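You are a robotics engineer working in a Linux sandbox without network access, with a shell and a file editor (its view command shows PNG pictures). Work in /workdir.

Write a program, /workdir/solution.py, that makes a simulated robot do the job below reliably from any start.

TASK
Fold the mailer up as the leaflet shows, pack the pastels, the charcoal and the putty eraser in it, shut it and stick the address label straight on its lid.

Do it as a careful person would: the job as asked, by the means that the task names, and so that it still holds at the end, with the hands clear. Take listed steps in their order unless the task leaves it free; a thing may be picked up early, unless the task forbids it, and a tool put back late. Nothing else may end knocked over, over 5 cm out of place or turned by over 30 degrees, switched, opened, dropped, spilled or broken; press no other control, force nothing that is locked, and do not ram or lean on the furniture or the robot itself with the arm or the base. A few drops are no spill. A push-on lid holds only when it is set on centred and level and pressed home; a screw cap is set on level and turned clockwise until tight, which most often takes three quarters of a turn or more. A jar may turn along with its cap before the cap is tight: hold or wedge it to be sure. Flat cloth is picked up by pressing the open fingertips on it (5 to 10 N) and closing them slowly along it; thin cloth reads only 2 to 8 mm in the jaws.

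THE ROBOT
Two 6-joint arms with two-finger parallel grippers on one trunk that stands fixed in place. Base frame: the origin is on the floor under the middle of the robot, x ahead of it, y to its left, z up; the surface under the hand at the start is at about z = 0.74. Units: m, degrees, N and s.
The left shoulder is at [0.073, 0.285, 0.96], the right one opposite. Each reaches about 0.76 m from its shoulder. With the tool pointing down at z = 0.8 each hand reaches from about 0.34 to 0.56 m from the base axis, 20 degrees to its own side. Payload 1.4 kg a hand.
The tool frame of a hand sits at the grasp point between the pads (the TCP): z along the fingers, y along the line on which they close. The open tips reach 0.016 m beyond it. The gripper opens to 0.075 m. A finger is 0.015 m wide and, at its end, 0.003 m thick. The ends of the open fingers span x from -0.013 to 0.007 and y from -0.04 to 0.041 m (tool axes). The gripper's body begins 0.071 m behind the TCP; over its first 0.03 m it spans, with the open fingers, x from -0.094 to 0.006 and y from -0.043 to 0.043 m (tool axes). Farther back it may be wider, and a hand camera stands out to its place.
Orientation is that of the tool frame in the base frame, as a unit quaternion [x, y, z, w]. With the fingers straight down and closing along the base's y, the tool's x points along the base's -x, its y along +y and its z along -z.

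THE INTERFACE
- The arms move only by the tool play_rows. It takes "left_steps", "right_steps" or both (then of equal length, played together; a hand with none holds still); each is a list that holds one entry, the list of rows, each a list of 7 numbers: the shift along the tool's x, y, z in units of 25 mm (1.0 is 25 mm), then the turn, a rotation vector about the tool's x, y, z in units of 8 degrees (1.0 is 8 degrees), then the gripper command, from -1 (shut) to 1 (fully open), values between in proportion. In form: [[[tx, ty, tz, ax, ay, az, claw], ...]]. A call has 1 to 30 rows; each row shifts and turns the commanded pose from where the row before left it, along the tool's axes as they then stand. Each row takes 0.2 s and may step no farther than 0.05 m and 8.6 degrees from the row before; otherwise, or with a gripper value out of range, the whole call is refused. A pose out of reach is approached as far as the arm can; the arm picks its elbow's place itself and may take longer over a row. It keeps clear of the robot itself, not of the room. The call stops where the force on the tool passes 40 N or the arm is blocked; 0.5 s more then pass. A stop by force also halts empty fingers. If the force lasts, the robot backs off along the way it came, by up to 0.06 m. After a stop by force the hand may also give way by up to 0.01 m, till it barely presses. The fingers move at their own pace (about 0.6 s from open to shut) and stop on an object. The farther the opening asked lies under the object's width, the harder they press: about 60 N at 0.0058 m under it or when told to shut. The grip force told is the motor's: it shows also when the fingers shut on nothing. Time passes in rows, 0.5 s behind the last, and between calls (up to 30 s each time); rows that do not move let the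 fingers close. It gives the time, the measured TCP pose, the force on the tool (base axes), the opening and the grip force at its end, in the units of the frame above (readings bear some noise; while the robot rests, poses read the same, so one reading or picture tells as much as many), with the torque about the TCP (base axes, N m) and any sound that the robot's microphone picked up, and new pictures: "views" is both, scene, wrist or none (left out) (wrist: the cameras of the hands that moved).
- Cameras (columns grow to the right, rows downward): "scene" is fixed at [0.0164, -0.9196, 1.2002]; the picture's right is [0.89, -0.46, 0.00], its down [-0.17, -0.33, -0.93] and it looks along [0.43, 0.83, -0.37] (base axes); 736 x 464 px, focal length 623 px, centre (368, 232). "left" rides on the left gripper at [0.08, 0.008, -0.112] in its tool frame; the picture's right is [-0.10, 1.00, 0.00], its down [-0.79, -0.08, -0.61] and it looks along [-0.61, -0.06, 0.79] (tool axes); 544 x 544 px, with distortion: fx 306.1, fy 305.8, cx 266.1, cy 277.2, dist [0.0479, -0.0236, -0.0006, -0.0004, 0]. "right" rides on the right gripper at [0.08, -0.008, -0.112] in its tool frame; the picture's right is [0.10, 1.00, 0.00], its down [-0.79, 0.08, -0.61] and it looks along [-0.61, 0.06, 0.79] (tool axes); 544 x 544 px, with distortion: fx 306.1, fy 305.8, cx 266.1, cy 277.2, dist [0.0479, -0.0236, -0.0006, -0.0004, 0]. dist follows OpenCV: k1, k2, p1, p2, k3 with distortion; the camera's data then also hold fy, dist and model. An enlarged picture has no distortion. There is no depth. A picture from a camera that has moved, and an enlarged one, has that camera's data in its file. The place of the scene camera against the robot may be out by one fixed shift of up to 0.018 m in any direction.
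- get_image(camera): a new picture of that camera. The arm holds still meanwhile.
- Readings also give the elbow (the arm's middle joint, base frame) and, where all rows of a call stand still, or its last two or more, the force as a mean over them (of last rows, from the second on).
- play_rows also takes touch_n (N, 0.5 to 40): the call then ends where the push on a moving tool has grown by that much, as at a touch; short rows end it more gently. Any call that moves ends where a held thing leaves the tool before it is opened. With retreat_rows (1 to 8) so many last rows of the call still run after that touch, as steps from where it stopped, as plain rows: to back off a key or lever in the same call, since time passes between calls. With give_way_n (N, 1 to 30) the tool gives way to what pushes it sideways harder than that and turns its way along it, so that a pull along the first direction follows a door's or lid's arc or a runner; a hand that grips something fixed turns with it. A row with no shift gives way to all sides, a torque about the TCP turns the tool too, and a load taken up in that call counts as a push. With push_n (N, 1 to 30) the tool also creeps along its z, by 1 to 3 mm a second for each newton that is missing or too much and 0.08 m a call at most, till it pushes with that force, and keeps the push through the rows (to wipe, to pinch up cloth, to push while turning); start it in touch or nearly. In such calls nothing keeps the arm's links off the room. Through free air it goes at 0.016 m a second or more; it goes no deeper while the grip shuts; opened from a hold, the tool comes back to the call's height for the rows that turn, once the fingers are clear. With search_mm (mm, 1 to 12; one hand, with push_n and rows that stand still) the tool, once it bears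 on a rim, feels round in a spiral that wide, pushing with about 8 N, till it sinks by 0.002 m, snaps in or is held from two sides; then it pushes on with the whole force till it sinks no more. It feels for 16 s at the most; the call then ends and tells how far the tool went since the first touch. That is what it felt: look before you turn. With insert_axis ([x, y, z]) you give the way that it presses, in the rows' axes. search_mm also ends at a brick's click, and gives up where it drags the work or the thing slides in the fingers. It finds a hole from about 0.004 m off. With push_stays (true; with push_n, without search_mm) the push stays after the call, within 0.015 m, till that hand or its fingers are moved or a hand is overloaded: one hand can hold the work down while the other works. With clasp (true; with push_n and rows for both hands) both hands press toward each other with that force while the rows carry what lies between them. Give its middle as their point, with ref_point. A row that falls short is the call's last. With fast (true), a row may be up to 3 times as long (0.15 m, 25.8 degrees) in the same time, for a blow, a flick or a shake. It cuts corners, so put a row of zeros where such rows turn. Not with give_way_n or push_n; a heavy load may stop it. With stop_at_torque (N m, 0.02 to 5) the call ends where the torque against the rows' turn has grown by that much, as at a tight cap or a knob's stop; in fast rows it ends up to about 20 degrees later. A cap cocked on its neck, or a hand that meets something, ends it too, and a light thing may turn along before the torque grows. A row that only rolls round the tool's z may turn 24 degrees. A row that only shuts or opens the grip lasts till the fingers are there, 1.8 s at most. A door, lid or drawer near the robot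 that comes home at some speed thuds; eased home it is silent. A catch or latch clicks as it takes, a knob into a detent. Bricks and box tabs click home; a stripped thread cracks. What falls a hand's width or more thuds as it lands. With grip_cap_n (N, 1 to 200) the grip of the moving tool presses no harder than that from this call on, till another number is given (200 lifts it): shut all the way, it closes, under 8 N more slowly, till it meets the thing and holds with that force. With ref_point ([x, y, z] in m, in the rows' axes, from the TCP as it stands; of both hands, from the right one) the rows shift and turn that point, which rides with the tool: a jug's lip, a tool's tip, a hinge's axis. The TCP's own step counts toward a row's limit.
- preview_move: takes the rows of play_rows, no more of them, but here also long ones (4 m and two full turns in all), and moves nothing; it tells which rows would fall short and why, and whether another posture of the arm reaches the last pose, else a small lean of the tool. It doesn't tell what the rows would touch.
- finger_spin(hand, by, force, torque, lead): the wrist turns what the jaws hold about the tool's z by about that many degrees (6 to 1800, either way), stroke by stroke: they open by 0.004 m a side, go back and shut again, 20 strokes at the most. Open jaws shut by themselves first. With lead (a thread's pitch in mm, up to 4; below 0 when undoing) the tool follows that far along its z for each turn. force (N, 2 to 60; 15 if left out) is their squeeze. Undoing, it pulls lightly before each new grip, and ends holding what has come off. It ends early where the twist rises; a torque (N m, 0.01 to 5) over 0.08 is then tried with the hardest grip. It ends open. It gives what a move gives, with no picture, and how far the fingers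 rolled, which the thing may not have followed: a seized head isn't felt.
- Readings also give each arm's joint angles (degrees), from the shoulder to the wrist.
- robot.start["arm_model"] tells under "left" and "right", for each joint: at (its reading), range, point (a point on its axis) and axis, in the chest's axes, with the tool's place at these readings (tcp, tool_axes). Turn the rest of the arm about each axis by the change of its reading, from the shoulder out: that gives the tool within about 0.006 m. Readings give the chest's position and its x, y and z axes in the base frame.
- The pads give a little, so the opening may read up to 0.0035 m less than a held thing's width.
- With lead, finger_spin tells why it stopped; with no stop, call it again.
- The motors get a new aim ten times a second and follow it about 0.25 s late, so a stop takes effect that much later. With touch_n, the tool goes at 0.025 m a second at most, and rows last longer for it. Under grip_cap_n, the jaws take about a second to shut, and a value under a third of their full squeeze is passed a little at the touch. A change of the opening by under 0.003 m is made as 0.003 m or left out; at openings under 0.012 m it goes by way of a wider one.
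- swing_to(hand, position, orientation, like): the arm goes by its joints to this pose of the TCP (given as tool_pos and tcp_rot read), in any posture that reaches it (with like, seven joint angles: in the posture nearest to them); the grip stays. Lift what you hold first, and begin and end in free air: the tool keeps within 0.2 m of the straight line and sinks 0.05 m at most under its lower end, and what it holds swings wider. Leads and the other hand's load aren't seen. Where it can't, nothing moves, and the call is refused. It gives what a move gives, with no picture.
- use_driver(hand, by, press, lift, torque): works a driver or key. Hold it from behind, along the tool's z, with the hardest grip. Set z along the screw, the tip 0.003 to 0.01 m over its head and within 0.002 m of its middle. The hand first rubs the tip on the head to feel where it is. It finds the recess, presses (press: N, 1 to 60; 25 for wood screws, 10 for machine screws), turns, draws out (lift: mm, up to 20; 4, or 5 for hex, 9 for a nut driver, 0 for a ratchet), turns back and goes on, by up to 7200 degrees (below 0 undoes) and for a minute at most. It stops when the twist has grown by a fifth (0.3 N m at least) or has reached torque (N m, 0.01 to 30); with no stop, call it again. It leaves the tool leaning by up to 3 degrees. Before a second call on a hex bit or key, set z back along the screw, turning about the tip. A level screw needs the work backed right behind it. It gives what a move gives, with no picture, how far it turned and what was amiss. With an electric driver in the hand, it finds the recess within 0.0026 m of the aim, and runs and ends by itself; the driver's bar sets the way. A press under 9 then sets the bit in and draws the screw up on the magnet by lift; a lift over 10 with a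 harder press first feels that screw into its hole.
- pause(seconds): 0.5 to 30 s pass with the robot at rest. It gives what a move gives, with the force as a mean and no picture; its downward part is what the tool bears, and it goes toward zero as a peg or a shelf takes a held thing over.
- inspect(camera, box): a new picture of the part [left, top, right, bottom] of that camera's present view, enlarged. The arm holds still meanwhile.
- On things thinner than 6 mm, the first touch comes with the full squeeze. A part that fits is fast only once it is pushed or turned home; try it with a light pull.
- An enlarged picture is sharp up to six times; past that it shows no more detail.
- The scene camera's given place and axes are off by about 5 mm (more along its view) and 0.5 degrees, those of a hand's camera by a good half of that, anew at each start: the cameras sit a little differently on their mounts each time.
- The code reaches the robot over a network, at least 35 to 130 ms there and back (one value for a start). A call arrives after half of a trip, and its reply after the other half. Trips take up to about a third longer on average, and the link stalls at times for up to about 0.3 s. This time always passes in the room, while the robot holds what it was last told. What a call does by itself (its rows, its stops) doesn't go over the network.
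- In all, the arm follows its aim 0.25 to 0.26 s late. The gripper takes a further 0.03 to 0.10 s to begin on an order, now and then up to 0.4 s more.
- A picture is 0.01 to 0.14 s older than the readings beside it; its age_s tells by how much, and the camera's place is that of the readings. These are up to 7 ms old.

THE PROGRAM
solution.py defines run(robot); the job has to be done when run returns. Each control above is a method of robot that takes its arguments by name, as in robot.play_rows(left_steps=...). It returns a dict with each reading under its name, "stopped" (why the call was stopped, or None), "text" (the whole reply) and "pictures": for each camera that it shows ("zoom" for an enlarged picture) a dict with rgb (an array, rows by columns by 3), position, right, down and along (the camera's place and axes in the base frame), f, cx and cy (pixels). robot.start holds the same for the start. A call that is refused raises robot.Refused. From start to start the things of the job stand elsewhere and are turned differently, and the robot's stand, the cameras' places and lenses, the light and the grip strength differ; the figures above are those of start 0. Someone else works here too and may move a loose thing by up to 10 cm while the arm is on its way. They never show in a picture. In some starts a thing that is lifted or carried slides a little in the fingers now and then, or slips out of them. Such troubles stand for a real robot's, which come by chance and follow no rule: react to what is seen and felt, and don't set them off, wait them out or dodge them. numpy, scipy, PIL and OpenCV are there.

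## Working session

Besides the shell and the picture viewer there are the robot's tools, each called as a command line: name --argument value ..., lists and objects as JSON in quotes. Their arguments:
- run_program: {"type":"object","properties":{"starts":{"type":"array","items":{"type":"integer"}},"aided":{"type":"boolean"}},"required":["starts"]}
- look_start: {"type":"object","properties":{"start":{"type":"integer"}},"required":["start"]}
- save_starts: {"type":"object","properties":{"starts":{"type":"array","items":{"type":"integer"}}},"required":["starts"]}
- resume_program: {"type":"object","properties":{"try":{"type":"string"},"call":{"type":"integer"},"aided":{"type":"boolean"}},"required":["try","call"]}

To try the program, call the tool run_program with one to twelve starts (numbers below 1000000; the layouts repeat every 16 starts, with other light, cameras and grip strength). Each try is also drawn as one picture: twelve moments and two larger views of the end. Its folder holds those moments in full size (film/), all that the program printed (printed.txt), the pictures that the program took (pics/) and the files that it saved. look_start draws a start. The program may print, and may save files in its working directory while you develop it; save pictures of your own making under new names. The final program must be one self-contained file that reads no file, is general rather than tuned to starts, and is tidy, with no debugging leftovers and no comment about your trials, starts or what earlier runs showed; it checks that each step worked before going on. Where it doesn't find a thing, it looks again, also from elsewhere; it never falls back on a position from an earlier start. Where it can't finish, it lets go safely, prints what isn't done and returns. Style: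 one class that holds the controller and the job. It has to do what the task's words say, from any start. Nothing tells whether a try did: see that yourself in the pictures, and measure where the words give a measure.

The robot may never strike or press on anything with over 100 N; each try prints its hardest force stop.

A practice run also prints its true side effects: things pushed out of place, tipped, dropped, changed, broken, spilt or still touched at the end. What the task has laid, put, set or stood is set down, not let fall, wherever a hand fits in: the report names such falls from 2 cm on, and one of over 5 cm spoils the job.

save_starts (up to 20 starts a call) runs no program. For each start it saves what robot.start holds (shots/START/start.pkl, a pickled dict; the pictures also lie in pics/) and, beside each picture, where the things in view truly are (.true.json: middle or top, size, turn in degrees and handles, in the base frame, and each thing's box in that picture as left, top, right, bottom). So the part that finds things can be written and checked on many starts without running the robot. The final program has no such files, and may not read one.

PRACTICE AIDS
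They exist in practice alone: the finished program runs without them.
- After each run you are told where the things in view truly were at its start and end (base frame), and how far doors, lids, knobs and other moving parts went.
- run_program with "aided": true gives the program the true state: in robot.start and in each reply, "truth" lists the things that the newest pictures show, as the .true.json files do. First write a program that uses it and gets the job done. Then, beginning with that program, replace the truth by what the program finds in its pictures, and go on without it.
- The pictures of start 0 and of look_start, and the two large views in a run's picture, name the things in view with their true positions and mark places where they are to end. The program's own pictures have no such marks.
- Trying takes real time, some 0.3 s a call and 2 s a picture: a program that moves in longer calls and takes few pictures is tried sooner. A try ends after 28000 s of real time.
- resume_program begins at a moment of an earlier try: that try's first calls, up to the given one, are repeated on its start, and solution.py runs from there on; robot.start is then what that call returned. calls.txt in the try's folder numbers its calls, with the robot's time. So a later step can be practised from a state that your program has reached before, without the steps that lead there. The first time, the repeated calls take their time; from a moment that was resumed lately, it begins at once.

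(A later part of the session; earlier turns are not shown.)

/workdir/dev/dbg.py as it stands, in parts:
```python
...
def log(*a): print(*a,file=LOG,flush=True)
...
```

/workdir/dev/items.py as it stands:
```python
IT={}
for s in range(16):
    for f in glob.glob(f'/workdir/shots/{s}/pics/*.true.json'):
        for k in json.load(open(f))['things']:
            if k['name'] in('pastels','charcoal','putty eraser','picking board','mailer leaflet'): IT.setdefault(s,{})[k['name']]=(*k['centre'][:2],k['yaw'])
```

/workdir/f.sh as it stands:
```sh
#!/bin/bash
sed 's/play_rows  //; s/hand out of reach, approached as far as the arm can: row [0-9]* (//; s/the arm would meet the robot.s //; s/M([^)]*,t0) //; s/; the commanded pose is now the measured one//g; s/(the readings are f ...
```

```bash
cd /workdir && for s in 1 5; do echo "--- $s"; awk '/===== 1 /,0' runs/079_start$s/log.txt | ./f.sh 330 | head -24; done
```

```text
--- 1
===== 1 lay the blank square call 26 t 66.5 01:54:13
28 SIGHT label 0.58 345,481,-90 true 348,480,815,-90,0
30 SIGHT label 0.88 336,482,-90 true 348,480,815,-90,0
32 SEE r 0.91/308 mv 1.6,2.7,-0.1 err 1,-3,1 
44 SEE r 0.89/408 mv 1.8,-1.5,1.0 err 1,-7,1 
===== 2 fold up the front wall call 44 t 89.9 01:54:37
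48 SEE l 0.91/169 mv 1.1,2.3,-0.1 err 2,-5,1 
52 down l p -42.9,-142.0,-5.0 d -14,-33,-1 F -1,-0,26 g75 
53 pinned l p -43.3,-70.1,-4.9 d -17,-35,-10 F -1,-2,26 g67 
55 pried l p -46.2,-63.6,-4.6 d -5,24,-19 F 1,1,21 g54 
59 SEE l 0.89/169 mv -1.3,-3.2,-0.0 err 3,-5,1 
62 down l p -42.6,-138.8,-5.3 d -15,-34,-0 F -2,-1,25 g74 
63 pinned l p -41.7,-66.2,-4.2 d -20,-36,-11 F 1,1,21 g70 
65 pried l p -45.8,-62.6,-5.2 d -4,27,-18 F 1,-1,18 g54 
69 SEE l 0.89/176 mv -2.3,-3.9,0.1 err 2,-5,1 
73 down l p -41.5,-139.7,-4.5 d -16,-38,0 F 0,1,23 g74 
74 pinned l p -41.0,-67.1,-4.6 d -22,-40,-11 F 1,2,21 g69 
76 pried l p -45.4,-62.3,-5.0 d -4,26,-18 F 2,-1,19 g54 
80 SEE l 0.89/175 mv -2.3,-4.6,-0.0 err 2,-5,1 
83 down l p -42.6,-138.6,-4.6 d -16,-29,-2 F 0,-1,23 g74 
84 pinned l p -42.1,-67.7,-3.5 d -20,-30,-10 F -1,1,22 g68 
86 pried l p -46.0,-62.9,-4.8 d -4,27,-18 F 1,-1,15 g53 
90 SEE l 0.89/175 mv -1.9,-4.0,0.0 err 2,-6,1 
93 down l p -41.6,-139.0,-4.9 d -17,-34,-0 F -1,-2,27 g74 
--- 5
===== 1 lay the blank square call 26 t 66.2 01:53:56
28 SIGHT label 0.47 411,424,-67 true 298,380,815,-90,0
30 SIGHT label 0.85 302,376,-92 true 298,380,815,-90,0
32 SEE r 0.85/212 mv 0.4,1.1,-0.1 err 4,1,-0 
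   # 34 left row 2: body; short by 0.006 m and 1.0 degrees)
   # 35 left row 1: body; short by 0.013 m and 3.0 degrees)
35 TROUBLE an arm fell short of its aim ['square_up:1237', 'slide_home:1030', 'drag:1014', 'move:805', 'go_on:816']
45 SEE r 0.88/295 mv 2.2,-113.3,17.9 err 4,1,-1 
47 SEE r 0.89/187 mv -0.9,-0.5,0.4 err 3,1,-1 
   # 49 left row 1: body; short by 0.004 m and 1.0 degrees)
   # 50 left row 1: body; short by 0.005 m and 1.0 degrees)
   # 51 left row 1: body; short by 0.005 m and 1.0 degrees)
   # 52 left row 1: body; short by 0.005 m and 1.0 degrees)
   # 53 left row 1: body; short by 0.005 m and 1.0 degrees)
   # 54 left row 1: body; short by 0.004 m and 1.0 degrees)
   # 55 left row 1: body; short by 0.005 m and 1.0 degrees)
   # 56 left row 1: body; short by 0.005 m and 1.0 degrees)
   # 57 left row 1: body; short by 0.005 m and 1.0 degrees)
   # 58 left row 1: body; short by 0.005 m and 1.0 degrees)
   # 59 left row 1: body; short by 0.005 m and 1.0 degrees)
   # 60 left row 1: body; short by 0.004 m and 1.0 degrees)
   # 61 left row 1: body; short by 0.005 m and 1.0 degrees)
   # 62 left row 1: body; short by 0.005 m and 1.0 degrees)
   # 63 left row 1: body; short by 0.005 m and 1.0 degrees)
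```

View /workdir/runs/079_start10/film.png

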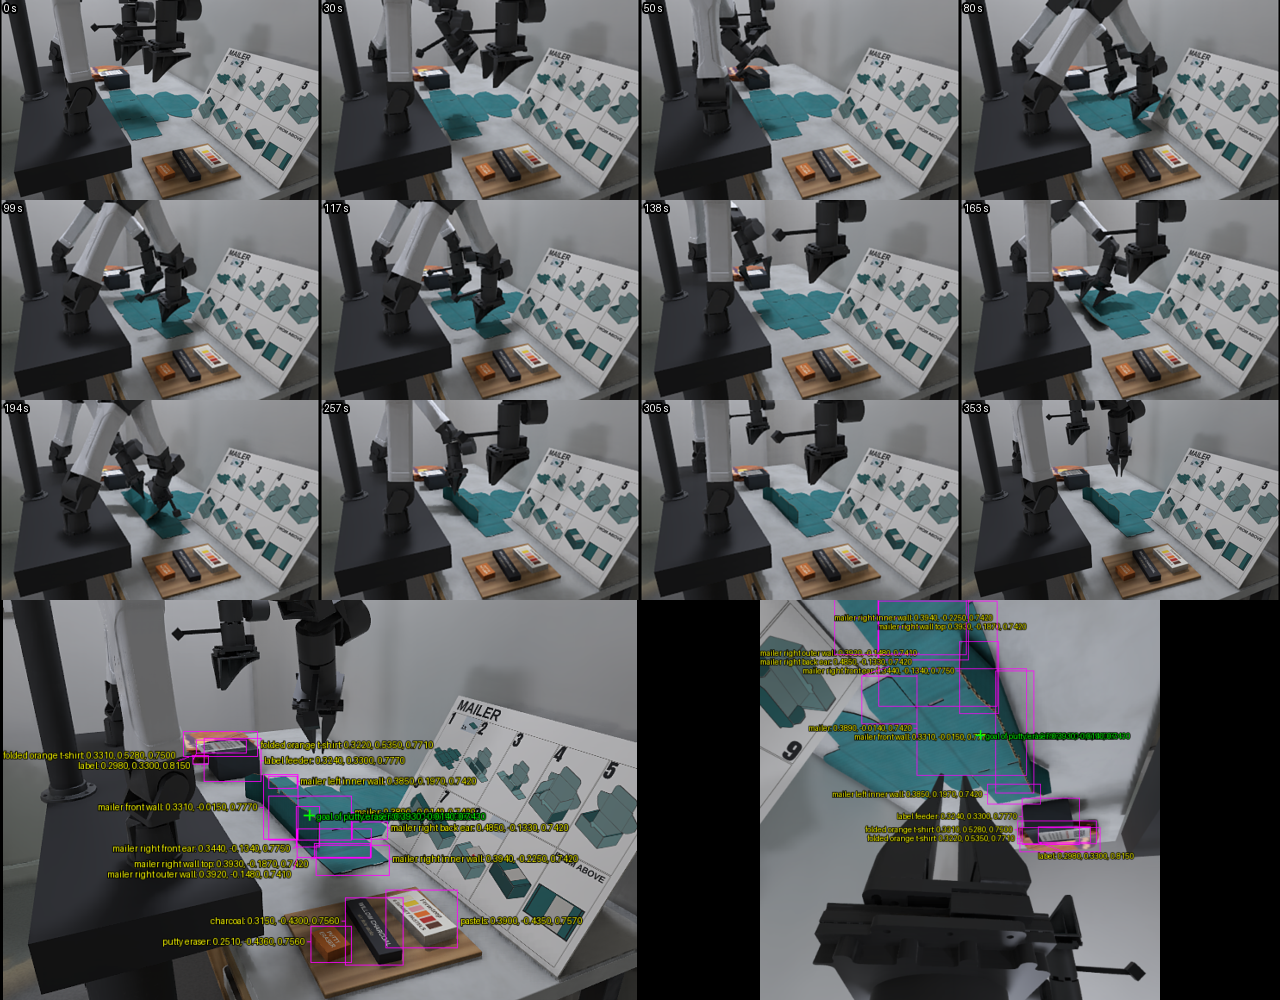

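```bash
cd /workdir && cat dev/dbg.py; grep -m2 preview runs/079_start3/calls.txt; sed -n 108,112p runs/079_start10/calls.txt; grep -n -A3 "^   # 110" runs/079_start10/log.txt | cut -c1-600
```

```text
import pickle, os, time, traceback, glob
np.set_printoptions(precision=3, suppress=True, linewidth=200)
LOG=open('log.txt','w')
def log(*a): print(*a,file=LOG,flush=True)
SHORT={'front wall':'front','back wall':'back','lid':'lid','tuck flap':'tuck'}
for _s,_t in(('left','L'),('right','R')):
    for _a,_b in(('front ear','fear'),('back ear','bear'),('outer wall','outer'),('wall top','top'),('inner wall','inner'),('lid wing','wing')): SHORT[f'{_s} {_a}']=_b+_t
def fm(v,n=1): return ','.join(f'{x:.{n}f}' for x in v)
LAST=[99,99]; SNAP={}; STEP={}; STOP=[]
class Counted:
    def __init__(s,robot,n=0): s.r=robot; s.n=n; s.start=robot.start; s.Refused=robot.Refused; s.truth=robot.start.get('truth',[])
    def __getattr__(s,k):
        def f(**kw):
            s.n+=1
            r=getattr(s.r,k)(**kw)
            if 'truth' in r: s.truth=r['truth']
            if k!='preview_move':
                ex=[l for l in r['text'].split('\n') if not l.startswith(('left_','right_','chest','t:','left joints','right joints','taken')) and 'times; it has' not in l and 'stops so far' not in l and l.strip()]
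                if ex or r['stopped']: log('   #',s.n,k,r['stopped'] or '',' | '.join(ex)[:260])
            elif 'short' in r['text']: log('   #',s.n,'preview',r['text'][-230:].replace('\n',' '))
            return r
        return f
class Dbg(Job):
    def ck(s,tag):
        d={k:v for k,v in s.__dict__.items() if k!='robot'}; d['reply']={k:v for k,v in s.reply.items() if k!='pictures'}
        pickle.dump((s.robot.n,d),open(f'ck_{tag}.pkl','wb'))
    def note(s,h,tag,local=(0,0,TIP)):
        s.show(h,tag,local); s.ck('c%d'%s.robot.n)
        if tag in SNAP: s.snap(*SNAP.pop(tag))
        if tag in STOP: raise SystemError(tag)
    def starting(s,i,name):
        log('=====',i,name,'call',s.robot.n,'t',s.reply['t'],time.strftime('%H:%M:%S')); s.ck(str(i))
        if i>=LAST[0]: raise SystemError('last')
    def troubled(s,e):
        log(s.robot.n,'TROUBLE',str(e)[:160],[f"{f.name}:{f.lineno}" for f in traceback.extract_tb(e.__traceback__)][1:]); LAST[1]-=1
        if LAST[1]<0: raise SystemError('troubles')
    def say(s,*a): log(s.robot.n,*a)
    def sighted(s,name,T,score):
        t=thing(s,name); log(s.robot.n,'SIGHT',name,'%.2f'%score,fm([*T[:2,3]*1000,yaw_of(T)],0),t and 'true '+fm([*np.array(t['centre'])*1000,t['yaw'],t['tilt']],0))
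    def seen(s,view,fit,doubt):
        tr=s.ang(); m=s.tm()
        d=dict(view.__dict__); d.pop('votes',0)
        pickle.dump(dict(view={k:(v.astype('f2') if k in('colour','chroma','teal','grey') else v) for k,v in d.items()},mailer=s.mailer,angles=dict(s.angles),doubt=doubt,true=tr,tm=m),open(f'view_{s.robot.n:03d}.pkl','wb'))
        if not fit: log(s.robot.n,'SEE',view.hand[0],'no fit'); return
        mv=inv(s.mailer)@fit.mailer; e=inv(s.tpose())@fit.mailer if m else np.eye(4)
        log(s.robot.n,'SEE',view.hand[0],'%.2f/%d'%(fit.share,sum(fit.shown.values())),'mv',fm([*mv[:2,3]*1000,yaw_of(mv)]),'err',fm([*e[:2,3]*1000,yaw_of(e)],0),' '.join(f"{k}={v:.0f}"+(f"({tr[k]:.0f})" if k in tr and abs(tr[k]-v)>2 else '') for k,v in fit.angles.items() if k in doubt or (k in tr and abs(tr[k]-v)>3)))
    def turning(s,paths,states,**o):
        n=STEP.get(len(states),0) if len(states[0])==3 else 0
        if not n: return Job.turning(s,paths,states,**o)
        for i in range(0,len(states),n):
            Job.turning(s,{h:p[i:i+n] for h,p in paths.items()},states[i:i+n],**{k:(v[i:i+n] if isinstance(v,list) else v) for k,v in o.items()})
            h=list(paths)[0]; s.note(h,'st%d'%(i//n),(0,SIDE[h]*s.gap(h)/2,TIP))
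            if 'st%d'%(i//n) in STOP: raise Unfinished('stop')
    def tpose(s):
        m=s.tm(); return flat_pose(m['centre'][0],m['centre'][1],m['yaw'])
    def follow(s):
        "truth-aided update of mailer pose and angles"
        s.take(s.robot.play_rows(left_steps=[[[0,0,0,0,0,0,s.opening['left']/37.5-1]]],views='scene'))
        T=s.tpose()
        if 'off' not in s.__dict__: s.off=s.mailer@inv(T)
        s.mailer=s.off@T; s.angles.update(s.ang())
    def ang(s):
        return {SHORT[t['name'][7:]]:t['now'] for t in s.robot.truth if 'moves' in t and t['name'][7:] in SHORT}
    def tm(s):
        for t in s.robot.truth:
            if t['name']=='mailer': return t
    def mm(s,m):
        if not m: return ''
        t=f"M({m['centre'][0]},{m['centre'][1]},{m['centre'][2]},{m['yaw']},t{m['tilt']}) "
        if t==s.__dict__.get('_m'): return ''
        s._m=t; return t
    def tr(s):
        m=s.tm(); old=s.__dict__.setdefault('_a',{}); new={k:v for k,v in sorted(s.ang().items()) if abs(v-old.get(k,0))>0.7}; old.update(new)
        return s.mm(m)+' '.join(f'{k}={v:.0f}' for k,v in new.items())
    def show(s,h,tag='',local=(0,0,TIP)):
        T=s.hand(h); M=inv(s.mailer); p=apply(M@T,local)*1000; g=apply(M@s.goal[h],local)*1000
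        log(s.robot.n,tag,h[0],'p',fm(p),'d',fm(g-p,0),'F',fm(M[:3,:3]@s.force(h),0),'g%.0f'%(s.gap(h)*1000),s.tr())
    def snap(s,at=(0,0,0.04),w=0.16):
        sc=s.scene; v=apply(s.mailer,at)-sc['position']; z=v@sc['along']; c=np.array([v@sc['right'],v@sc['down']])/z*sc['f']+[sc['cx'],sc['cy']]; k=w*sc['f']/z
        s.robot.inspect(camera='scene',box=[int(max(0,c[0]-k*1.58)),int(max(0,c[1]-k)),int(min(736,c[0]+k*1.58)),int(min(464,c[1]+k))]); log(s.robot.n,'snap',s.tr())
def begin(robot,ck=None):
    if ck is None:
        j=Dbg(Counted(robot)); j.scene={k:v for k,v in robot.start['pictures']['scene'].items() if k!='rgb'}; return j
    n,d=pickle.load(open(glob.glob(f'/workdir/runs/{ck[0]}*/ck_{ck[1]}.pkl')[0],'rb')); j=Dbg.__new__(Dbg); j.carrier=None; j.__dict__.update(d); j.robot=Counted(robot,n); return j
def run(robot):
    try: exp(robot)
    except Exception as e: log("EXC",repr(e)[:200],[f"{f.name}:{f.lineno}" for f in traceback.extract_tb(e.__traceback__)][1:])
def ori(az,tx=0,ty=0):
    "mailer-frame orientation: camera side toward azimuth az, then top leaned by tx toward +x, ty toward +y"
    z=-unit([np.tan(np.radians(tx)),np.tan(np.radians(ty)),1]); ax=np.cross((0,0,-1),z); n=np.linalg.norm(ax)
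    R=aim((0,0,-1),(np.cos(np.radians(az)),np.sin(np.radians(az)),0))
    return (turn(ax/n,np.degrees(np.arcsin(n))) if n>1e-9 else np.eye(3))@R
def wz(j,h,local=POINT,w=50):
    c=apply(inv(j.mount[h]),local); u,v=c[:2]/c[2]*306+(266,277)
    j.robot.inspect(camera=h,box=[int(max(0,u-w)),int(max(0,v-w)),int(min(544,u+w)),int(min(544,v+w))])
def cheat(j):
    m=j.tm(); j.mailer=flat_pose(m['centre'][0],m['centre'][1],m['yaw'])
def cs(t): return np.cos(np.radians(t)),np.sin(np.radians(t))
def refind(j,h):
    v=j.look(h); T,H,share=fit_blank(v,j.mailer); T=v.T@T; j.mailer=flat_pose(T[0,3],T[1,3],yaw_of(T)); log('refind %.2f'%share,fm(T[:3,3]*1000),'%.1f'%yaw_of(T),j.tr())
def thing(j,name):
    for t in j.robot.truth:
        if t['name']==name: return t
def lab(j,tag,name='label'):
    t=thing(j,name); log(j.robot.n,tag,t and {k:v for k,v in t.items() if k not in('name','box')})
def preview(j,h,T):
    q,m=any_inverse(j.chain[h],j.errors[h],T)
    if m<5: return None
    steps=j.plan(h,[j.posed(h,k) for k in np.linspace(j.aimed[h],q,13)[1:]])[0]
    r=j.robot.preview_move(**{h+'_steps':[[np.r_[s[:3]/0.025,np.degrees(s[3:])/8,0.0].tolist() for s in steps]]})
    return m,r['text']
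def resume(robot,*ck):
    j=begin(robot,ck); j.robot.truth=robot.start.get('truth',[]); return j
315 777.5 s preview_move
346 824.7 s preview_move
108 246.0 s play_rows
109 247.4 s play_rows
110 251.0 s play_rows
111 252.2 s play_rows
112 253.0 s play_rows
39:   # 110 play_rows stopped in row 15 (right hand): the force on the tool passed its limit at 47 N (the readings are from after the stop); the commanded pose is now the measured one stopped in row 15 (right hand): the force on the tool passed its limit at 47 N (the readings are from after the stop); the commanded pose is now the measured one
40-110 TROUBLE stopped in row 15 (right hand): the force on the tool passed its limit at 47 N (the readings are from after the stop); the commanded pose is now the measured on ['front_ear:1278', 'fold_ear:1265', 'push_round:1180', 'turning:1898', 'turning:1107', 'move:805', 'go_on:816']
41-116 SEE r 0.85/403 mv -2.8,2.3,0.2 err 1,-3,0 front=93 fearR=20
42-118 clamped l p -50.1,-72.4,44.7 d -13,6,-11 F -0,-1,25 g3 M(0.389,-0.016,0.742,-89.0,t0) fearR=20 front=97
```

```bash
cd /workdir && cat dev/dry.py dev/t8.py; grep -n "def hand_hulls" -A16 dev/geo.py dev/art.py | cut -d- -f3- | head -40; grep -n "WRIST_HULLS\s*=" -A3 dev/*.py | head
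```

```text
"offline dry run: reach + clearances. usage: from dry import *"
exec(open('/workdir/dev/sim.py').read())
import sys
def log(*a): pass
exec(''.join(open('/workdir/dev/'+f).read() for f in ('prints.py','ctl.py','fold.py','lid.py','fin.py')))
def require(*a): pass
def fit_label(*a): return np.eye(4)
class Dry(Job):
    def __init__(s,x0,y0,yaw=-90):
        s.real={h:np.eye(4) for h in HANDS}; Job.__init__(s,SimpleNamespace(start=_s)); s.home=s.mailer=flat_pose(x0,y0,yaw); s.gaps={h:0.075 for h in HANDS}; s.real={}; s.rec=[]; s.loaded={}
        for h in HANDS: s.aimed[h]=PARKED.copy(); s.goal[h]=s.real[h]=s.posed(h,PARKED)
        s.reply=dict(s.reply,stopped=None,text='')
    def note(s,*a): pass
    say=starting=note
    def look(s,h): return None
    def can_reach(s,h,T): return ik(h,T)[1]>4
    def sight(s,h,name,near,**k):
        if name=='label': return flat_pose(*s.L,-90,FEEDER) if h=='left' else s.mailer if 'dabbed' in s.__dict__ else None
        return flat_pose(*s.IT[name],near[2,3])
    def dab(s,*a): s.dabbed=1; Job.dab(s,*a)
    def dwell(s,*a): pass
    def locate(s,*a,**k): return True
    def settle(s,*a,**k): pass
    def turning(s,paths,states,**o):
        for i,st in enumerate(states):
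            s.angles.update(st); s.fine=False; s.move({h:p[i] for h,p in paths.items()},**{k:(v[i] if isinstance(v,list) else v) for k,v in o.items()}); s.fine=True
    def hand(s,h): return s.real[h]
    def gap(s,h): return s.gaps[h]
    def pressing(s,h,point,R,force,local=POINT,moment=(0,0,0)):
        T=Job.pressing(s,h,point,R,force,local,moment); s.loaded[id(T)]=(T,s.at(point,R,local)); return T
    def move(s,paths,speed=0.15,rest=0,jaws=None,**o):
        paths={h:[p] if isinstance(p,np.ndarray) else list(p) for h,p in paths.items()}; n=max(map(len,paths.values()))
        f=sys._getframe(1); names=[]
        while f and f.f_code.co_name not in('<module>','trial'): names.append(f'{f.f_code.co_name}:{f.f_lineno}' if not names or names[-1].startswith(('glide','hover','turning')) else f.f_code.co_name); f=f.f_back
        tag='<'.join(k for k in names if not k.startswith(('glide','hover','turning','<')) and k!='f')
        for i in range(n):
            A=dict(s.real); G=dict(s.goal); B={}
            for h,p in paths.items():
                T=p[min(i,len(p)-1)]; B[h]=s.loaded[id(T)][1] if id(T) in s.loaded else s.real[h] if T is s.goal[h] else T; s.goal[h]=T
                if isinstance(jaws,list): jaws=jaws[-1]
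                if jaws is not None: s.gaps[h]=(max(jaws,3) if o.get('grip_cap_n',200)==200 else jaws+14)*MM
            m=max(1,int(max(max(np.linalg.norm(untwist(inv(A[h])@B[h])[:3])/0.03,np.linalg.norm(untwist(inv(A[h])@B[h])[3:])/0.2) for h in B)+0.5))
            m=m if getattr(s,'fine',True) else 1
            for k in range(1,m+1):
                mg={}
                for h in B:
                    s.real[h]=blend(A[h],B[h],k/m); s.aimed[h],mg[h]=inverse(s.chain[h],s.errors[h],blend(G[h],s.goal[h],k/m),s.aimed[h])
                s.rec.append((tag,dict(s.real),dict(s.gaps),dict(s.aimed),mg,s.mailer,dict(s.angles)))
        return True
def report(j,lim=dict(margin=6,hands=20,body=25,card=3,leaflet=15,feeder=12),skip={}):
    worst={}
    def put(k,tag,v,extra=''):
        if v<lim[k] and ((k,tag) not in worst or v<worst[k,tag][0]): worst[k,tag]=(v,extra)
    for tag,T,g,q,mg,M,ang in j.rec:
        held={}
        for h in mg:
            put('margin',tag,mg[h],h[0]+str(np.round(q[h]).astype(int))); put('body',tag,1000*platform(T[h],g[h]),h[0])
            if 'L' in j.__dict__:
                c=apply(T[h],cloud(g[h]))-(*j.L,TABLE)
                put('leaflet',tag,1000*np.maximum((0.185+0.53*c[:,2]-c[:,0])*0.88,np.maximum(c[:,1]+0.505,c[:,2]-0.265)).min(),h[0]); sc,sr=spheres(h,T[h],q[h]); sc=sc-(*j.L,TABLE); put('leaflet',tag,1000*(np.maximum((0.185+0.53*sc[:,2]-sc[:,0])*0.88,np.maximum(sc[:,1]+0.505,sc[:,2]-0.265))-sr).min(),h[0]+' arm'); put('feeder',tag,1000*(np.abs(c-(0.026,0,0))-(0.06,0.06,0.075)).max(1).min(),h[0])
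            for n,d in {} if lim['card']<-99 else to_panels(inv(M)@T[h],g[h],ang,q=q[h],h=h,M=M,skip=[n for n,P in panel_poses(ang).items() if P[2,2]>0.99 or any(k in tag and n.startswith(v) for k,v in skip.items())]).items():
                if n!='table' and not (d<0 and g[h]<0.004 and h in held.get(n[:5],())): put('card',tag,1000*d,h[0]+' '+n)
        if np.linalg.norm(T['left'][:3,3]-T['right'][:3,3])<0.33: put('hands',tag,1000*between(T['left'],g['left'],T['right'],g['right'],q['left'],q['right']))
    for (k,tag),(v,e) in worst.items(): print(f'   {k} {v:.0f} {tag} {e}')
def trial(fn,places,**kw):
    for p in places:
        j=Dry(*p); print(p)
        try: fn(j)
        except Unfinished as e:
            import traceback; print('   FAIL',e,[f'{f.name}:{f.lineno}' for f in traceback.extract_tb(e.__traceback__)[2:-2]])
        report(j,**kw)
    return j
"full dry run on layouts: t8.py first last layouts..."
__name__='x'; exec(open('/workdir/dev/t3.py').read()); exec(open('/workdir/dev/items.py').read())
LAB=[(.348,.33),(.348,.48),(.348,.28),(.398,.43),(.348,.43),(.298,.38),(.348,.43),(.448,.33),(.398,.43),(.348,.38),(.298,.33),(.398,.38),(.298,.38),(.398,.38),(.448,.43),(.298,.38)]
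import os
a,b=map(int,sys.argv[1:3])
for s in map(int,sys.argv[3:]) if sys.argv[3:] else range(16):
    def f(j):
        j.L=LAB[s]; j.IT=IT[s]; j.home=None
        for i in range(1,b+1):
            if i==a: j.rec=[]
            j.steps()[i][1]()
    print(s,end=' '); trial(f,[tuple(np.round(POSES[s],3).tolist())],lim=dict(margin=4,hands=float(os.environ.get('HANDS',10)),body=float(os.environ.get('BODY',42)),card=float(os.environ.get("CARD",-999)),leaflet=15,feeder=12))
dev/geo.py:217:def hand_hulls(gap):
    return [(hull + (0, gap / 2, 0)) * (1, s, 1) for hull in FINGER_HULLS for s in (1, -1)] + [PALM_HULL]


def finger_ribs():
    """Points along the edges of the shut fingers' lower half."""
    ribs = [[(7, 2, 16), (7, 6, -13), (7, 16, -42)], [(-7.5, 2, 16), (-20, 5, -13), (-48, 12, -42)],
            [(-7.5, 0, 16), (-27, 0, -13), (-52, 0, -42)]]
    points = np.vstack([np.linspace(a, b, 20) for rib in ribs for a, b in zip(rib, rib[1:])])
    return np.vstack([points, points * (1, -1, 1)]) * MM - (0, 0, TIP)


RIBS = finger_ribs()


def finger_edges(gap):
    """Points on the fingers' outline as the hand's camera sees it, with tangents and outward directions."""
dev/geo.py:212:WRIST_HULLS = [np.array([(x, y, z) for x in xs for y in (-w, w) for z in zs]) * MM
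dev/geo.py-213-               for xs, w, zs in (((-80, -10), 35, (-125, -205)), ((-10, 104), 20, (-107, -139)))]
dev/geo.py-214-BALL = unit([(x, y, z) for x in (-1, 0, 1) for y in (-1, 0, 1) for z in (-1, 0, 1)]) * 50 * MM
dev/geo.py-215-
```

```bash
cd /workdir && CARD=14 python3 dev/t8.py 3 3 10 | cut -c1-150; for s in 3 7 13 14; do awk '/===== 3 /,/===== 5/' runs/079_start$s/log.txt | grep -E "miss|bent|behind|clamped" | ./f.sh 120; done; ls runs/079_start10/film runs/079_start10/pics | tr '\n' ' '
```

```text
10 (0.3, 0.011, -94.736)
   card -9 pinch:590<clamp<front_ear l front
   card -9 clamp:638<front_ear l front
   card -9 clamp:639<front_ear l front
   card 8 push_round:607<fold_ear<front_ear r fearR
   card -2 push_round:613<fold_ear<front_ear r fearR
   card -1 push_round:622<fold_ear<front_ear r fearR
102 clamped l p -46.9,-63.8,46.6 d -13,-8,-9 F 2,-0,22 g3 front=90
106 behind r p 108.8,-120.3,27.4 d -1,5,-0 F 2,-3,1 g0 
107 miss -4 r p 66.3,-31.4,29.2 d -1,-4,0 F 1,2,0 g0 fearR=137
108 bent r p 66.1,-31.5,29.0 d -1,-4,1 F 3,-4,1 g0 
122 clamped r p 49.1,-61.0,45.3 d 15,-8,-14 F -0,-1,22 g3 
126 behind l p -110.6,-117.7,27.3 d 3,2,-0 F 0,-1,3 g0 
127 miss -3 l p -68.9,-32.9,28.6 d 4,-3,1 F -1,4,-2 g0 fearL=143
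128 bent l p -68.3,-33.2,28.4 d 4,-3,2 F -1,2,-2 g0 fearL=144
97 clamped r p 48.8,-60.0,45.0 d 15,-13,-10 F -2,1,20 g2 
101 behind l p -111.9,-117.7,26.9 d 0,3,-1 F 0,-2,2 g0 
102 miss -4 l p -66.3,-31.5,30.6 d 1,-5,-0 F -1,-0,1 g0 fearL=141
103 bent l p -66.1,-31.4,30.7 d 1,-4,-1 F -1,-1,1 g0 
117 clamped l p -48.1,-58.9,45.9 d -14,-11,-12 F -4,-3,25 g2 
121 behind r p 112.3,-114.5,26.5 d -1,-0,-0 F 0,1,2 g0 
122 miss -0 r p 68.7,-28.9,30.2 d -4,-7,-0 F 1,2,1 g0 fearR=134
123 bent r p 68.3,-28.8,30.2 d -3,-7,-0 F 1,3,1 g0 
113 clamped l p -46.2,-61.6,47.1 d -15,-6,-11 F 2,-2,26 g3 
117 behind r p 117.7,-116.3,29.3 d -2,6,-2 F 1,-2,3 g0 
118 miss -1 r p 68.9,-29.3,28.7 d -4,-6,1 F 2,1,1 g0 fearR=131 front=90
119 bent r p 68.8,-29.2,28.7 d -4,-6,1 F 3,-2,2 g0 fearR=133
133 clamped r p 49.5,-60.3,45.0 d 16,-12,-12 F 2,-2,20 g3 
137 behind l p -115.4,-112.3,28.2 d -0,0,-1 F -0,-0,2 g0 
138 miss -2 l p -68.5,-30.8,28.0 d 3,-5,2 F -1,1,-0 g0 fearL=141
139 bent l p -68.1,-31.0,28.0 d 3,-5,2 F -2,2,-0 g0 fearL=142
102 clamped l p -45.6,-62.9,45.6 d -16,-9,-9 F -0,-2,19 g2 
106 behind r p 108.0,-117.8,29.7 d 0,3,-2 F 3,-3,2 g0 
107 miss -3 r p 66.8,-30.4,30.8 d -2,-5,-1 F 2,1,0 g0 fearR=135
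108 bent r p 66.8,-30.6,30.5 d -2,-5,-1 F 3,-2,2 g0 
122 clamped r p 46.3,-61.2,44.7 d 18,-11,-14 F -1,-0,20 g2 
126 behind l p -111.3,-119.2,27.4 d 4,2,-1 F -1,0,2 g0 
127 miss -3 l p -67.5,-31.9,28.8 d 3,-4,1 F -2,5,-2 g0 fearL=144
128 bent l p -67.4,-32.1,28.7 d 3,-4,1 F -2,4,-1 g0 
runs/079_start10/film: 00_0s.png 01_30s.png 02_50s.png 03_80s.png 04_99s.png 05_117s.png 06_138s.png 07_165s.png 08_194s.png 09_257s.png 10_305s.png 11_353s.png  runs/079_start10/pics: 000_left.json 000_left.png 000_right.json 000_right.png 000_scene.json 000_scene.png 005_left.json 005_left.png 007_left.json 007_left.png 010_left.json 010_left.png 012_left.json 012_left.png 016_left.json 016_left.png 020_right.json 020_right.png 023_right.json 023_right.png 026_right.json 026_right.png 028_right.json 028_right.png 032_right.json 032_right.png 036_left.json 036_left.png 038_left.json 038_left.png 041_right.json 041_right.png 053_right.json 053_right.png 056_right.json 056_right.png 070_right.json 070_right.png 072_right.json 072_right.png 087_right.json 087_right.png 092_left.json 092_left.png 106_left.json 106_left.png 114_left.json 114_left.png 125_right.json 125_right.png 135_right.json 135_right.png 145_right.json 145_right.png 149_right.json 149_right.png 159_right.json 159_right.png 164_right.json 164_right.png 177_right.json 177_right.png 186_right.json 186_right.png 199_right.json 199_right.png 
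```

```bash
cd /workdir && awk '/===== 12 /,0' runs/079_start14/log.txt | ./f.sh 150 | head -48; for s in 3 7 13; do echo "-- $s"; awk '/===== 15 /,/===== 16/' runs/079_start$s/log.txt | grep -v "tuck r" | ./f.sh 130; done
```

```text
===== 12 fold the tuck flap call 398 t 934.7 02:15:33
402 pinched l p -48.6,-60.1,48.3 d 4,0,-1 F -1,-1,2 g2 back=89
404 clamped l p -50.2,-60.7,45.1 d -23,-13,-17 F -5,-0,22 g2 
407 pinched r p 16.0,94.0,204.6 d -0,3,0 F 0,6,4 g2 lid=-20 tuck=33
408 carried r p 15.7,93.2,169.3 d 6,-7,-32 F -2,2,7 g2 lid=-32 tuck=112
409 bent r p 15.6,93.1,169.4 d 6,-7,-32 F -1,1,7 g2 
410 carried r p 15.6,42.5,196.2 d -0,-1,0 F 2,3,0 g2 M(0.391,-0.008,0.743,-91.0,t2) back=91 front=91 lid=-10 tuck=77
415 SEE r 0.89/236 mv 1.8,-0.2,-0.3 err -6,-0,1 lid=-15 tuck=67 topR=86(90)
===== 13 fold the right wing call 415 t 995.0 02:17:36
417 SEE r 0.90/239 mv 0.5,0.4,-0.0 err -6,0,1 lid=-15 topR=86(90)
421 squeezed r p 57.1,47.7,132.1 d -5,-5,2 F 7,1,0 g21 M(0.396,-0.003,0.743,-87.0,t1) lid=-0 tuck=65 wingR=149
423 free r p 161.3,46.1,145.7 d 2,-0,2 F -1,-6,0 g52 front=89 wingR=89
426 SEE r 0.83/235 mv -3.2,1.2,1.4 err -8,-0,0 lid=0(-2) wingR=89
===== 14 fold the left wing call 426 t 1042.2 02:19:23
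433 pinched r p 44.7,-58.8,49.0 d 0,-1,-1 F 3,-3,3 g2 lid=-2
435 clamped r p 45.4,-54.6,46.2 d 16,-17,-11 F 2,-1,19 g2 M(0.398,-0.003,0.744,-90.0,t2) 
437 SEE l 0.87/170 mv -2.3,1.3,0.5 err -5,-7,0 lid=0(-2) topR=86(90) innerR=93(90)
441 squeezed l p -59.6,44.2,130.3 d 7,-2,3 F -6,-1,1 g22 M(0.403,-0.009,0.745,-94.0,t3) front=90 lid=7 wingL=149
443 free l p -164.0,49.0,148.8 d 1,-3,-2 F 2,-5,1 g52 M(0.403,-0.009,0.743,-94.0,t2) front=89 wingL=88 wingR=87
446 SEE l 0.80/204 mv 1.8,1.7,-0.6 err -5,-7,0 lid=3(-0) topR=86(90) innerR=93(90) wingL=89
===== 15 shut the lid call 446 t 1113.5 02:21:38
452 SEE r 0.80/258 mv -5.3,3.8,0.1 err -10,-1,0 lid=-1(-4) tuck=67(58) topR=86(90) innerR=93(90)
455 lowered r p -5.4,-16.0,179.2 d 0,-2,1 F -3,3,1 g0 lid=16 tuck=77
458 backed l p 4.7,41.4,123.6 d 1,-6,1 F 1,7,0 g0 lid=15 tuck=78
459 tuck42 l p 3.8,33.4,100.7 d 1,-2,-4 F -1,2,2 g0 lid=38 tuck=86 wingR=88
459 tuck r p -6.2,-51.7,140.6 d 3,-2,-4 F 0,1,4 g0 
460 tuck43 l p 4.4,34.1,96.0 d -6,-27,-6 F 1,8,9 g0 lid=36 tuck=122
460 tuck r p -3.8,-33.4,125.4 d 7,5,0 F 3,-5,2 g0 
461 tuck66 l p 5.9,36.6,86.7 d -12,-26,-10 F 1,7,8 g0 lid=44 tuck=129
461 tuck r p -2.1,-36.1,92.1 d 2,2,4 F 1,-2,2 g0 
462 tuck68 l p 2.0,27.9,84.7 d -1,-6,-2 F -4,-3,1 g0 lid=23 tuck=74
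462 tuck r p -2.8,-46.0,87.8 d 2,-1,-2 F 1,-0,3 g0 
463 tucked l p -7.8,25.5,73.2 d -5,-1,-3 F 0,0,2 g0 lid=22
466 down r p 0.7,-44.8,68.8 d -1,4,0 F 0,-1,2 g0 back=90 front=90 lid=17 tuck=111
467 home r p 16.9,-65.2,48.2 d 8,-10,-8 F 2,-1,7 g0 lid=25 tuck=104
471 SEE r 0.20/297 mv 0.7,-6.0,3.4 err -14,16,-12 lid=35(16) tuck=92(68) topR=86(90) innerR=93(90) wingR=92(88)
471 SEE r 0.17/342 mv 1.4,-7.3,5.0 err -14,14,-11 lid=34(16) tuck=94(68) topR=86(90) innerR=93(90) wingR=92(88)
471 SEE r no fit
471 SEE r 0.06/319 mv 2.5,23.6,3.8 err -4,44,-12 lid=46(16) tuck=88(68) topR=86(90) innerR=93(90) wingR=93(88)
471 SEE r 0.86/480 mv 8.5,-18.2,16.6 err -10,2,1 lid=17 topR=86(90) innerR=93(90)
471 TROUBLE the lid doesn't stay shut ['shut:1606', 'require:693']
474 SEE r 0.84/328 mv 1.1,0.9,-0.0 err -9,3,1 lid=17 tuck=67 topR=86(90) innerR=93(90)
477 SEE r 0.84/330 mv 0.0,0.1,-0.0 err -9,3,1 lid=17 topR=86(90) innerR=93(90)
480 lowered r p -5.1,-26.7,172.9 d -0,2,2 F -1,3,1 g0 lid=22 tuck=76
483 backed l p 0.4,36.2,118.9 d 4,-3,1 F 3,5,-0 g0 lid=23 tuck=74
484 tuck42 l p 2.5,31.6,101.9 d 1,-1,-5 F -0,0,3 g0 back=91 lid=39 tuck=83
484 tuck r p -5.1,-54.2,138.4 d 1,-0,-3 F -0,0,3 g0 
485 tuck43 l p 2.4,30.0,98.2 d -9,-23,-9 F -4,2,6 g0 tuck=121
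-- 3
===== 15 shut the lid call 444 t 1076.8 02:20:51
450 SEE r 0.68/270 mv -5.4,-0.5,0.1 err -8,2,1 lid=-3(-6) tuck=66(61)
453 lowered r p -3.3,-17.6,176.9 d -2,0,4 F -3,3,1 g0 lid=17 tuck=78
456 backed l p 6.8,41.8,122.9 d -1,-6,2 F 2,8,1 g0 tuck=79
457 tuck42 l p 5.9,33.3,100.6 d -1,-2,-3 F 0,2,3 g0 lid=41 tuck=83 wingL=88 wingR=88
458 tuck43 l p 6.5,31.3,96.5 d -8,-25,-6 F 1,9,9 g0 lid=43 tuck=122
459 tuck66 l p 5.9,25.5,86.7 d -11,-15,-9 F 1,6,10 g0 lid=64 tuck=128
460 tuck68 l p 6.6,28.0,87.9 d -5,-6,-5 F -3,-4,3 g0 tuck=117
461 tucked l p 5.0,26.4,81.2 d -12,-2,-7 F 2,2,7 g0 lid=76 tuck=101 wingL=89 wingR=89
464 down r p 2.1,-38.1,69.9 d -3,-2,-1 F 0,1,4 g0 lid=91 tuck=89
465 home r p 6.1,-38.5,65.4 d 19,-29,-23 F 2,-4,21 g0 
469 SEE r 0.69/293 mv -1.0,-5.2,-0.0 err -8,1,1 lid=86(92)
===== 16 lay the label on the lid call 469 t 1131.4 02:21:59
-- 7
===== 15 shut the lid call 439 t 1094.7 02:20:28
445 SEE r 0.67/283 mv -5.4,4.7,-0.1 err 4,-0,-1 lid=-3 tuck=67(62) topR=86(80) innerR=93(99)
448 lowered r p -2.5,-16.7,181.5 d -2,-1,-2 F -4,3,1 g0 lid=18 tuck=74
451 backed l p 6.1,41.9,121.7 d -0,-6,3 F 3,7,0 g0 lid=17 tuck=75
452 tuck42 l p 6.1,33.7,99.0 d -2,-3,-2 F -0,0,2 g0 front=89 lid=40 tuck=84 wingR=88
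453 tuck43 l p 6.4,32.0,94.7 d -8,-24,-5 F 0,9,7 g0 lid=43 tuck=122
454 tuck66 l p 6.4,27.2,85.7 d -11,-16,-9 F -1,6,10 g0 lid=62 tuck=128
455 tuck68 l p 7.5,28.9,86.6 d -6,-7,-4 F -2,-1,4 g0 lid=63 tuck=118
456 tucked l p 5.5,28.1,79.4 d -11,-2,-8 F 2,2,7 g0 lid=76 tuck=101 wingR=89
459 down r p 3.4,-38.8,71.7 d -3,-2,-3 F 2,-1,3 g0 lid=91 tuck=89 wingL=89
460 home r p 6.8,-40.4,67.2 d 24,-31,-24 F -2,-1,16 g0 
464 SEE r 0.68/304 mv 1.5,-2.5,0.2 err 5,1,-1 lid=86(91) topR=86(80) innerR=93(99)
===== 16 lay the label on the lid call 464 t 1150.2 02:21:36
-- 13
===== 15 shut the lid call 458 t 1101.0 02:21:26
464 SEE r 0.80/241 mv -5.1,5.8,0.1 err -3,3,-0 lid=-2(-4)
467 lowered r p -5.1,-13.6,179.3 d 0,-4,2 F -3,2,1 g0 lid=17 tuck=78
470 backed l p 6.9,43.0,122.7 d -1,-6,2 F 2,8,1 g0 
471 tuck42 l p 5.4,35.5,99.6 d -1,-2,-2 F 0,1,2 g0 lid=40 tuck=84
472 tuck43 l p 5.6,32.2,94.7 d -8,-23,-5 F -1,9,8 g0 lid=44 tuck=122 wingR=88
473 tuck66 l p 5.2,28.2,85.9 d -10,-15,-9 F -0,6,12 g0 lid=62 tuck=129
474 tuck68 l p 6.1,29.9,86.9 d -4,-6,-4 F 0,2,5 g0 lid=63 tuck=116
475 tucked l p 4.2,29.3,82.1 d -12,-0,-9 F 1,1,8 g0 lid=71 tuck=103 wingL=89
478 down r p 3.9,-36.1,70.4 d -4,-5,-2 F 1,1,4 g0 lid=91 tuck=88 wingR=89
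479 home r p 7.8,-37.8,64.3 d 23,-30,-23 F 2,-6,22 g0 
483 SEE r 0.71/300 mv -0.2,-1.0,0.2 err -3,3,0 lid=87(92)
===== 16 lay the label on the lid call 483 t 1155.7 02:22:35
```

```bash
cd /workdir && awk '/^485 /,0' runs/079_start14/log.txt | grep -vE "tuck r|SEE r (0.[0-4]|no)" | ./f.sh 130 | head -36; ls runs/079_start14/pics | tail -12 | tr '\n' ' '; grep -n "def crease_moment" -B1 -A8 dev/geo.py; grep -n "Panel(\|panel(" dev/geo.py | head -20
```

```text
485 tuck43 l p 2.4,30.0,98.2 d -9,-23,-9 F -4,2,6 g0 tuck=121
486 tuck66 l p 4.3,32.1,87.9 d -14,-21,-12 F 1,7,10 g0 lid=50 tuck=129
487 tuck68 l p 6.1,36.4,89.1 d -7,-15,-7 F -2,1,3 g0 lid=46 tuck=119
488 tucked l p -1.5,41.8,82.4 d -10,-9,-9 F -3,-1,4 g0 lid=40 tuck=109
491 down r p -0.5,-45.2,69.2 d -1,3,-0 F 1,-0,4 g0 lid=23 tuck=114
492 home r p 8.4,-62.7,52.9 d 10,-19,-12 F -0,1,6 g0 lid=27 tuck=96
496 SEE r 0.84/467 mv 9.3,-5.9,11.3 err -10,4,0 lid=20 topR=86(90) innerR=93(90)
496 TROUBLE the lid doesn't stay shut ['shut:1606', 'require:693']
499 SEE r 0.85/339 mv 1.5,0.7,0.3 err -9,5,0 lid=21 tuck=65 topR=86(90) innerR=93(90)
502 SEE r 0.84/338 mv 0.3,0.0,-0.0 err -8,5,0 lid=21 topR=86(90) innerR=93(90)
505 lowered r p -8.5,-33.8,169.9 d 3,2,1 F -0,5,-0 g0 back=90 lid=25 tuck=74
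508 backed l p 0.8,34.5,113.2 d 3,-3,3 F 5,4,1 g0 back=90 lid=27
509 tuck42 l p 1.8,32.7,101.7 d 1,0,-5 F -0,-1,3 g0 lid=38 tuck=85
510 tuck43 l p 2.3,29.6,97.5 d -11,-21,-9 F -0,4,7 g0 back=91 lid=40 tuck=123
511 tuck66 l p 3.0,27.5,88.8 d -15,-15,-13 F -5,3,10 g0 lid=55 tuck=134
512 tuck68 l p 3.7,28.7,89.8 d -5,-6,-7 F -3,1,5 g0 tuck=122
513 tucked l p 1.7,29.6,87.1 d -18,-3,-14 F 3,1,9 g0 lid=58 tuck=107
516 down r p -4.5,-36.2,77.0 d 1,-6,-7 F 3,-4,10 g0 front=91 lid=86 tuck=56 wingL=89
517 home r p -3.7,-37.8,73.3 d 12,-37,-23 F 1,-1,15 g0 tuck=48
521 SEE r 0.52/247 mv -3.0,-9.8,0.4 err -9,-2,1 lid=54(51) tuck=91(62) topR=86(90) innerR=93(90) wingR=92(89)
521 TROUBLE the lid doesn't stay shut ['shut:1606', 'require:693']
524 SEE r 0.72/269 mv 3.4,1.7,0.2 err -5,-0,1 lid=54(51) tuck=59(62) topR=86(90) innerR=93(90) wingR=94(89)
527 SEE r 0.71/256 mv 0.4,0.6,-0.1 err -5,0,1 lid=54(51) topR=86(90) innerR=93(90) wingR=94(89)
530 lowered r p -6.7,-74.4,110.8 d 1,1,1 F -0,0,3 g0 lid=53 tuck=71
533 backed l p -1.1,26.3,91.4 d 1,-2,-3 F -0,0,4 g0 lid=64 wingR=89
534 tuck42 l p 5.5,33.5,99.3 d -1,2,-1 F -2,-2,-2 g0 lid=52
535 tuck43 l p 0.1,24.8,94.6 d -9,-16,-6 F -3,0,2 g0 back=90 lid=65 tuck=79
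536 tuck66 l p -8.4,11.0,81.7 d -4,1,-7 F 3,2,3 g0 back=91 lid=81 tuck=77
537 tuck68 l p -5.5,18.8,84.0 d 5,5,-1 F -0,0,0 g0 lid=79
538 tucked l p -10.8,17.1,78.7 d -15,-0,-11 F 5,2,4 g0 lid=84 tuck=72
541 down r p -5.0,-41.0,75.8 d 1,-2,-6 F 3,-8,18 g0 lid=87 tuck=42
542 home r p -4.2,-44.4,71.6 d 12,-35,-22 F 1,-5,19 g0 tuck=38
546 SEE r 0.57/267 mv -14.4,-0.2,2.1 err -9,-1,0 lid=57(54) tuck=85(60) topR=86(90) innerR=93(90) wingR=92(89)
546 TROUBLE the lid doesn't stay shut ['shut:1606', 'require:693']
549 SEE r 0.73/290 mv 2.6,1.3,0.5 err -6,0,1 lid=57(54) tuck=58(60) topR=86(90) innerR=93(90) wingR=94(89)
556_right.json 556_right.png 575_right.json 575_right.png 578_right.json 578_right.png 582_right.json 582_right.png 601_right.json 601_right.png 604_right.json 604_right.png 170-
171:def crease_moment(name, angle, rest=0.0):
172-    """What it takes (N m) to bend a crease from where it rests to this angle."""
173-    give = angle - rest
174-    return PANELS[name].stiffness * np.sign(give) * min(abs(give), max(20, abs(angle) / 2))
175-
176-
177-def grip_on(panel, point, along, camera):
178-    """A pinch on a panel's faces: the fingertips' place (mm), their way and the camera's side, on the flat blank."""
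179-    return SimpleNamespace(panel=panel, pose=pose((point[0] * MM, point[1] * MM, CARD / 2),
```

```bash
cd /workdir && sed -n 118,170p dev/geo.py; python3 - <<'E'
import re,glob
# lid rest angles / tuck / stiffness hints per start
for s in (3,7,13,14):
    L=open(f'/workdir/runs/079_start{s}/log.txt').read().split('\n')
    print(s,[re.sub(r'M\(.*?\) ','',l)[:100] for l in L if ' bent ' in l and 'back=1' in l or ' folded ' in l])
E
```

```text
def build_panels():
    def mirrored(half):
        return half + [(-x, y) for x, y in half[::-1]]

    ear = [(95, 61.5), (145.5, 61.5), (149.1, 65), (149.1, 111.6), (123.5, 125.6), (95, 127.3)]
    wing = [(87.1, 131.5), (97, 133.5), (107, 137.3), (117, 143.8), (127, 152.6), (137.8, 165.2),
            (148.2, 180.2), (148.2, 215.7), (87.1, 237)]
    inner = [(176, -56), (244, -53.2), (244, -42), (245, -41), (245, -21), (244, -20)]
    parts = {
        "base": (None, (0, 0), (1, 0), mirrored([(98.3, -59), (98.3, 59)])),
        "front": ("base", (0, -59), (-1, 0),
                  mirrored([(0, -118), (8, -121.3), (11.2, -129.3), (95, -129.3), (95, -59)])[:-1]),
        "back": ("base", (0, 59), (1, 0), mirrored([(95, 59), (95, 129), (87.3, 129), (87.3, 130.1)])),
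        "lid": ("back", (0, 130.1), (1, 0), mirrored([(87.3, 130.1), (87.3, 244.3)])),
        "tuck": ("lid", (0, 244.3), (1, 0),
                 mirrored([(82.2, 244.3), (82.1, 287), (79.6, 297.2), (73.2, 304.4), (66, 307.7), (58, 308.4)])),
    }
    for side, tag in ((1, "R"), (-1, "L")):
        for name, parent, x, shape in (
                ("fear", "front", 95, [(x, -y) for x, y in ear]),
                ("bear", "back", 95, ear),
                ("outer", "base", 98.3, [(98.3, -60.2), (169.3, -60.2), (169.3, 60.2), (98.3, 60.2)]),
                ("top", "outer" + tag, 169.3, [(169.3, -56.2), (176, -56), (176, 56), (169.3, 56.2)]),
                ("inner", "top" + tag, 176, inner + [(x, -y) for x, y in inner[::-1]]),
                ("wing", "lid", 87.1, wing)):
            parts[name + tag] = (parent, (side * x, 0), (0, -side), [(side * u, v) for u, v in shape])
    panels = {}
    for name, (parent, pivot, axis, shape) in parts.items():
        shape = np.array(shape, float) * MM
        if cv2.contourArea(shape.astype("f4"), oriented=True) < 0:
            shape = shape[::-1]
        on_crease = shape[np.abs((shape - np.array(pivot) * MM) @ (axis[1], axis[0])) < MM / 10] @ axis
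        panels[name] = SimpleNamespace(parent=parent, shape=shape, axis=np.array([*axis, 0.0]),
                                       stiffness=0.058 * np.ptp(on_crease) if parent else 0,
                                       pivot=np.array([pivot[0] * MM, pivot[1] * MM, CARD / 2]))
    return panels


PANELS = build_panels()
SLOTS = [np.array([(sx * x, sy * y) for x, y in ((89, 18.7), (93.6, 18.7), (93.6, 42.9), (89, 42.9))][::-sx * sy]) * MM
         for sx in (1, -1) for sy in (1, -1)]


def panel_poses(angles):
    poses = {"base": np.eye(4)}
    for name, panel in PANELS.items():
        if panel.parent:
            R = turn(panel.axis, angles.get(name, 0.0))
            poses[name] = poses[panel.parent] @ pose(panel.pivot - R @ panel.pivot, R)
    return poses


3 ['90 folded l p -31.1,-6.1,29.0 d -9,-12,-10 F -1,-2,9 g0 fearL=-56 fearR=-56 front=154', '171 bent r p 79.2,-23.8,88.9 d 22,-25,-25 F 2,-0,11 g2 back=144 bearR=-18 lid=-41 wingR=-0']
7 ['85 folded r p 28.2,-6.2,30.2 d 16,-12,-14 F 0,-3,10 g0 fearL=-50 fearR=-50 front=153', '166 bent l p -76.5,-23.1,91.5 d -21,-26,-25 F -2,0,11 g2 back=144 bearL=-19 lid=-42']
13 ['101 folded l p -27.3,-1.8,31.9 d -13,-14,-13 F 1,-4,10 g0 fearL=-45 fearR=-45 front=151', '181 bent r p 80.2,-23.8,91.7 d 19,-27,-25 F 2,-0,10 g2 back=145 bearR=-20 lid=-41 wingR=-0']
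14 ['90 folded l p -31.1,-4.5,29.0 d -10,-14,-11 F -0,-2,10 g0 fearL=-55 fearR=-55 front=154', '170 bent r p 80.4,-31.0,87.5 d 21,-20,-24 F 2,-0,11 g2 back=142 bearR=-12 lid=-41 wingR=-2']
```

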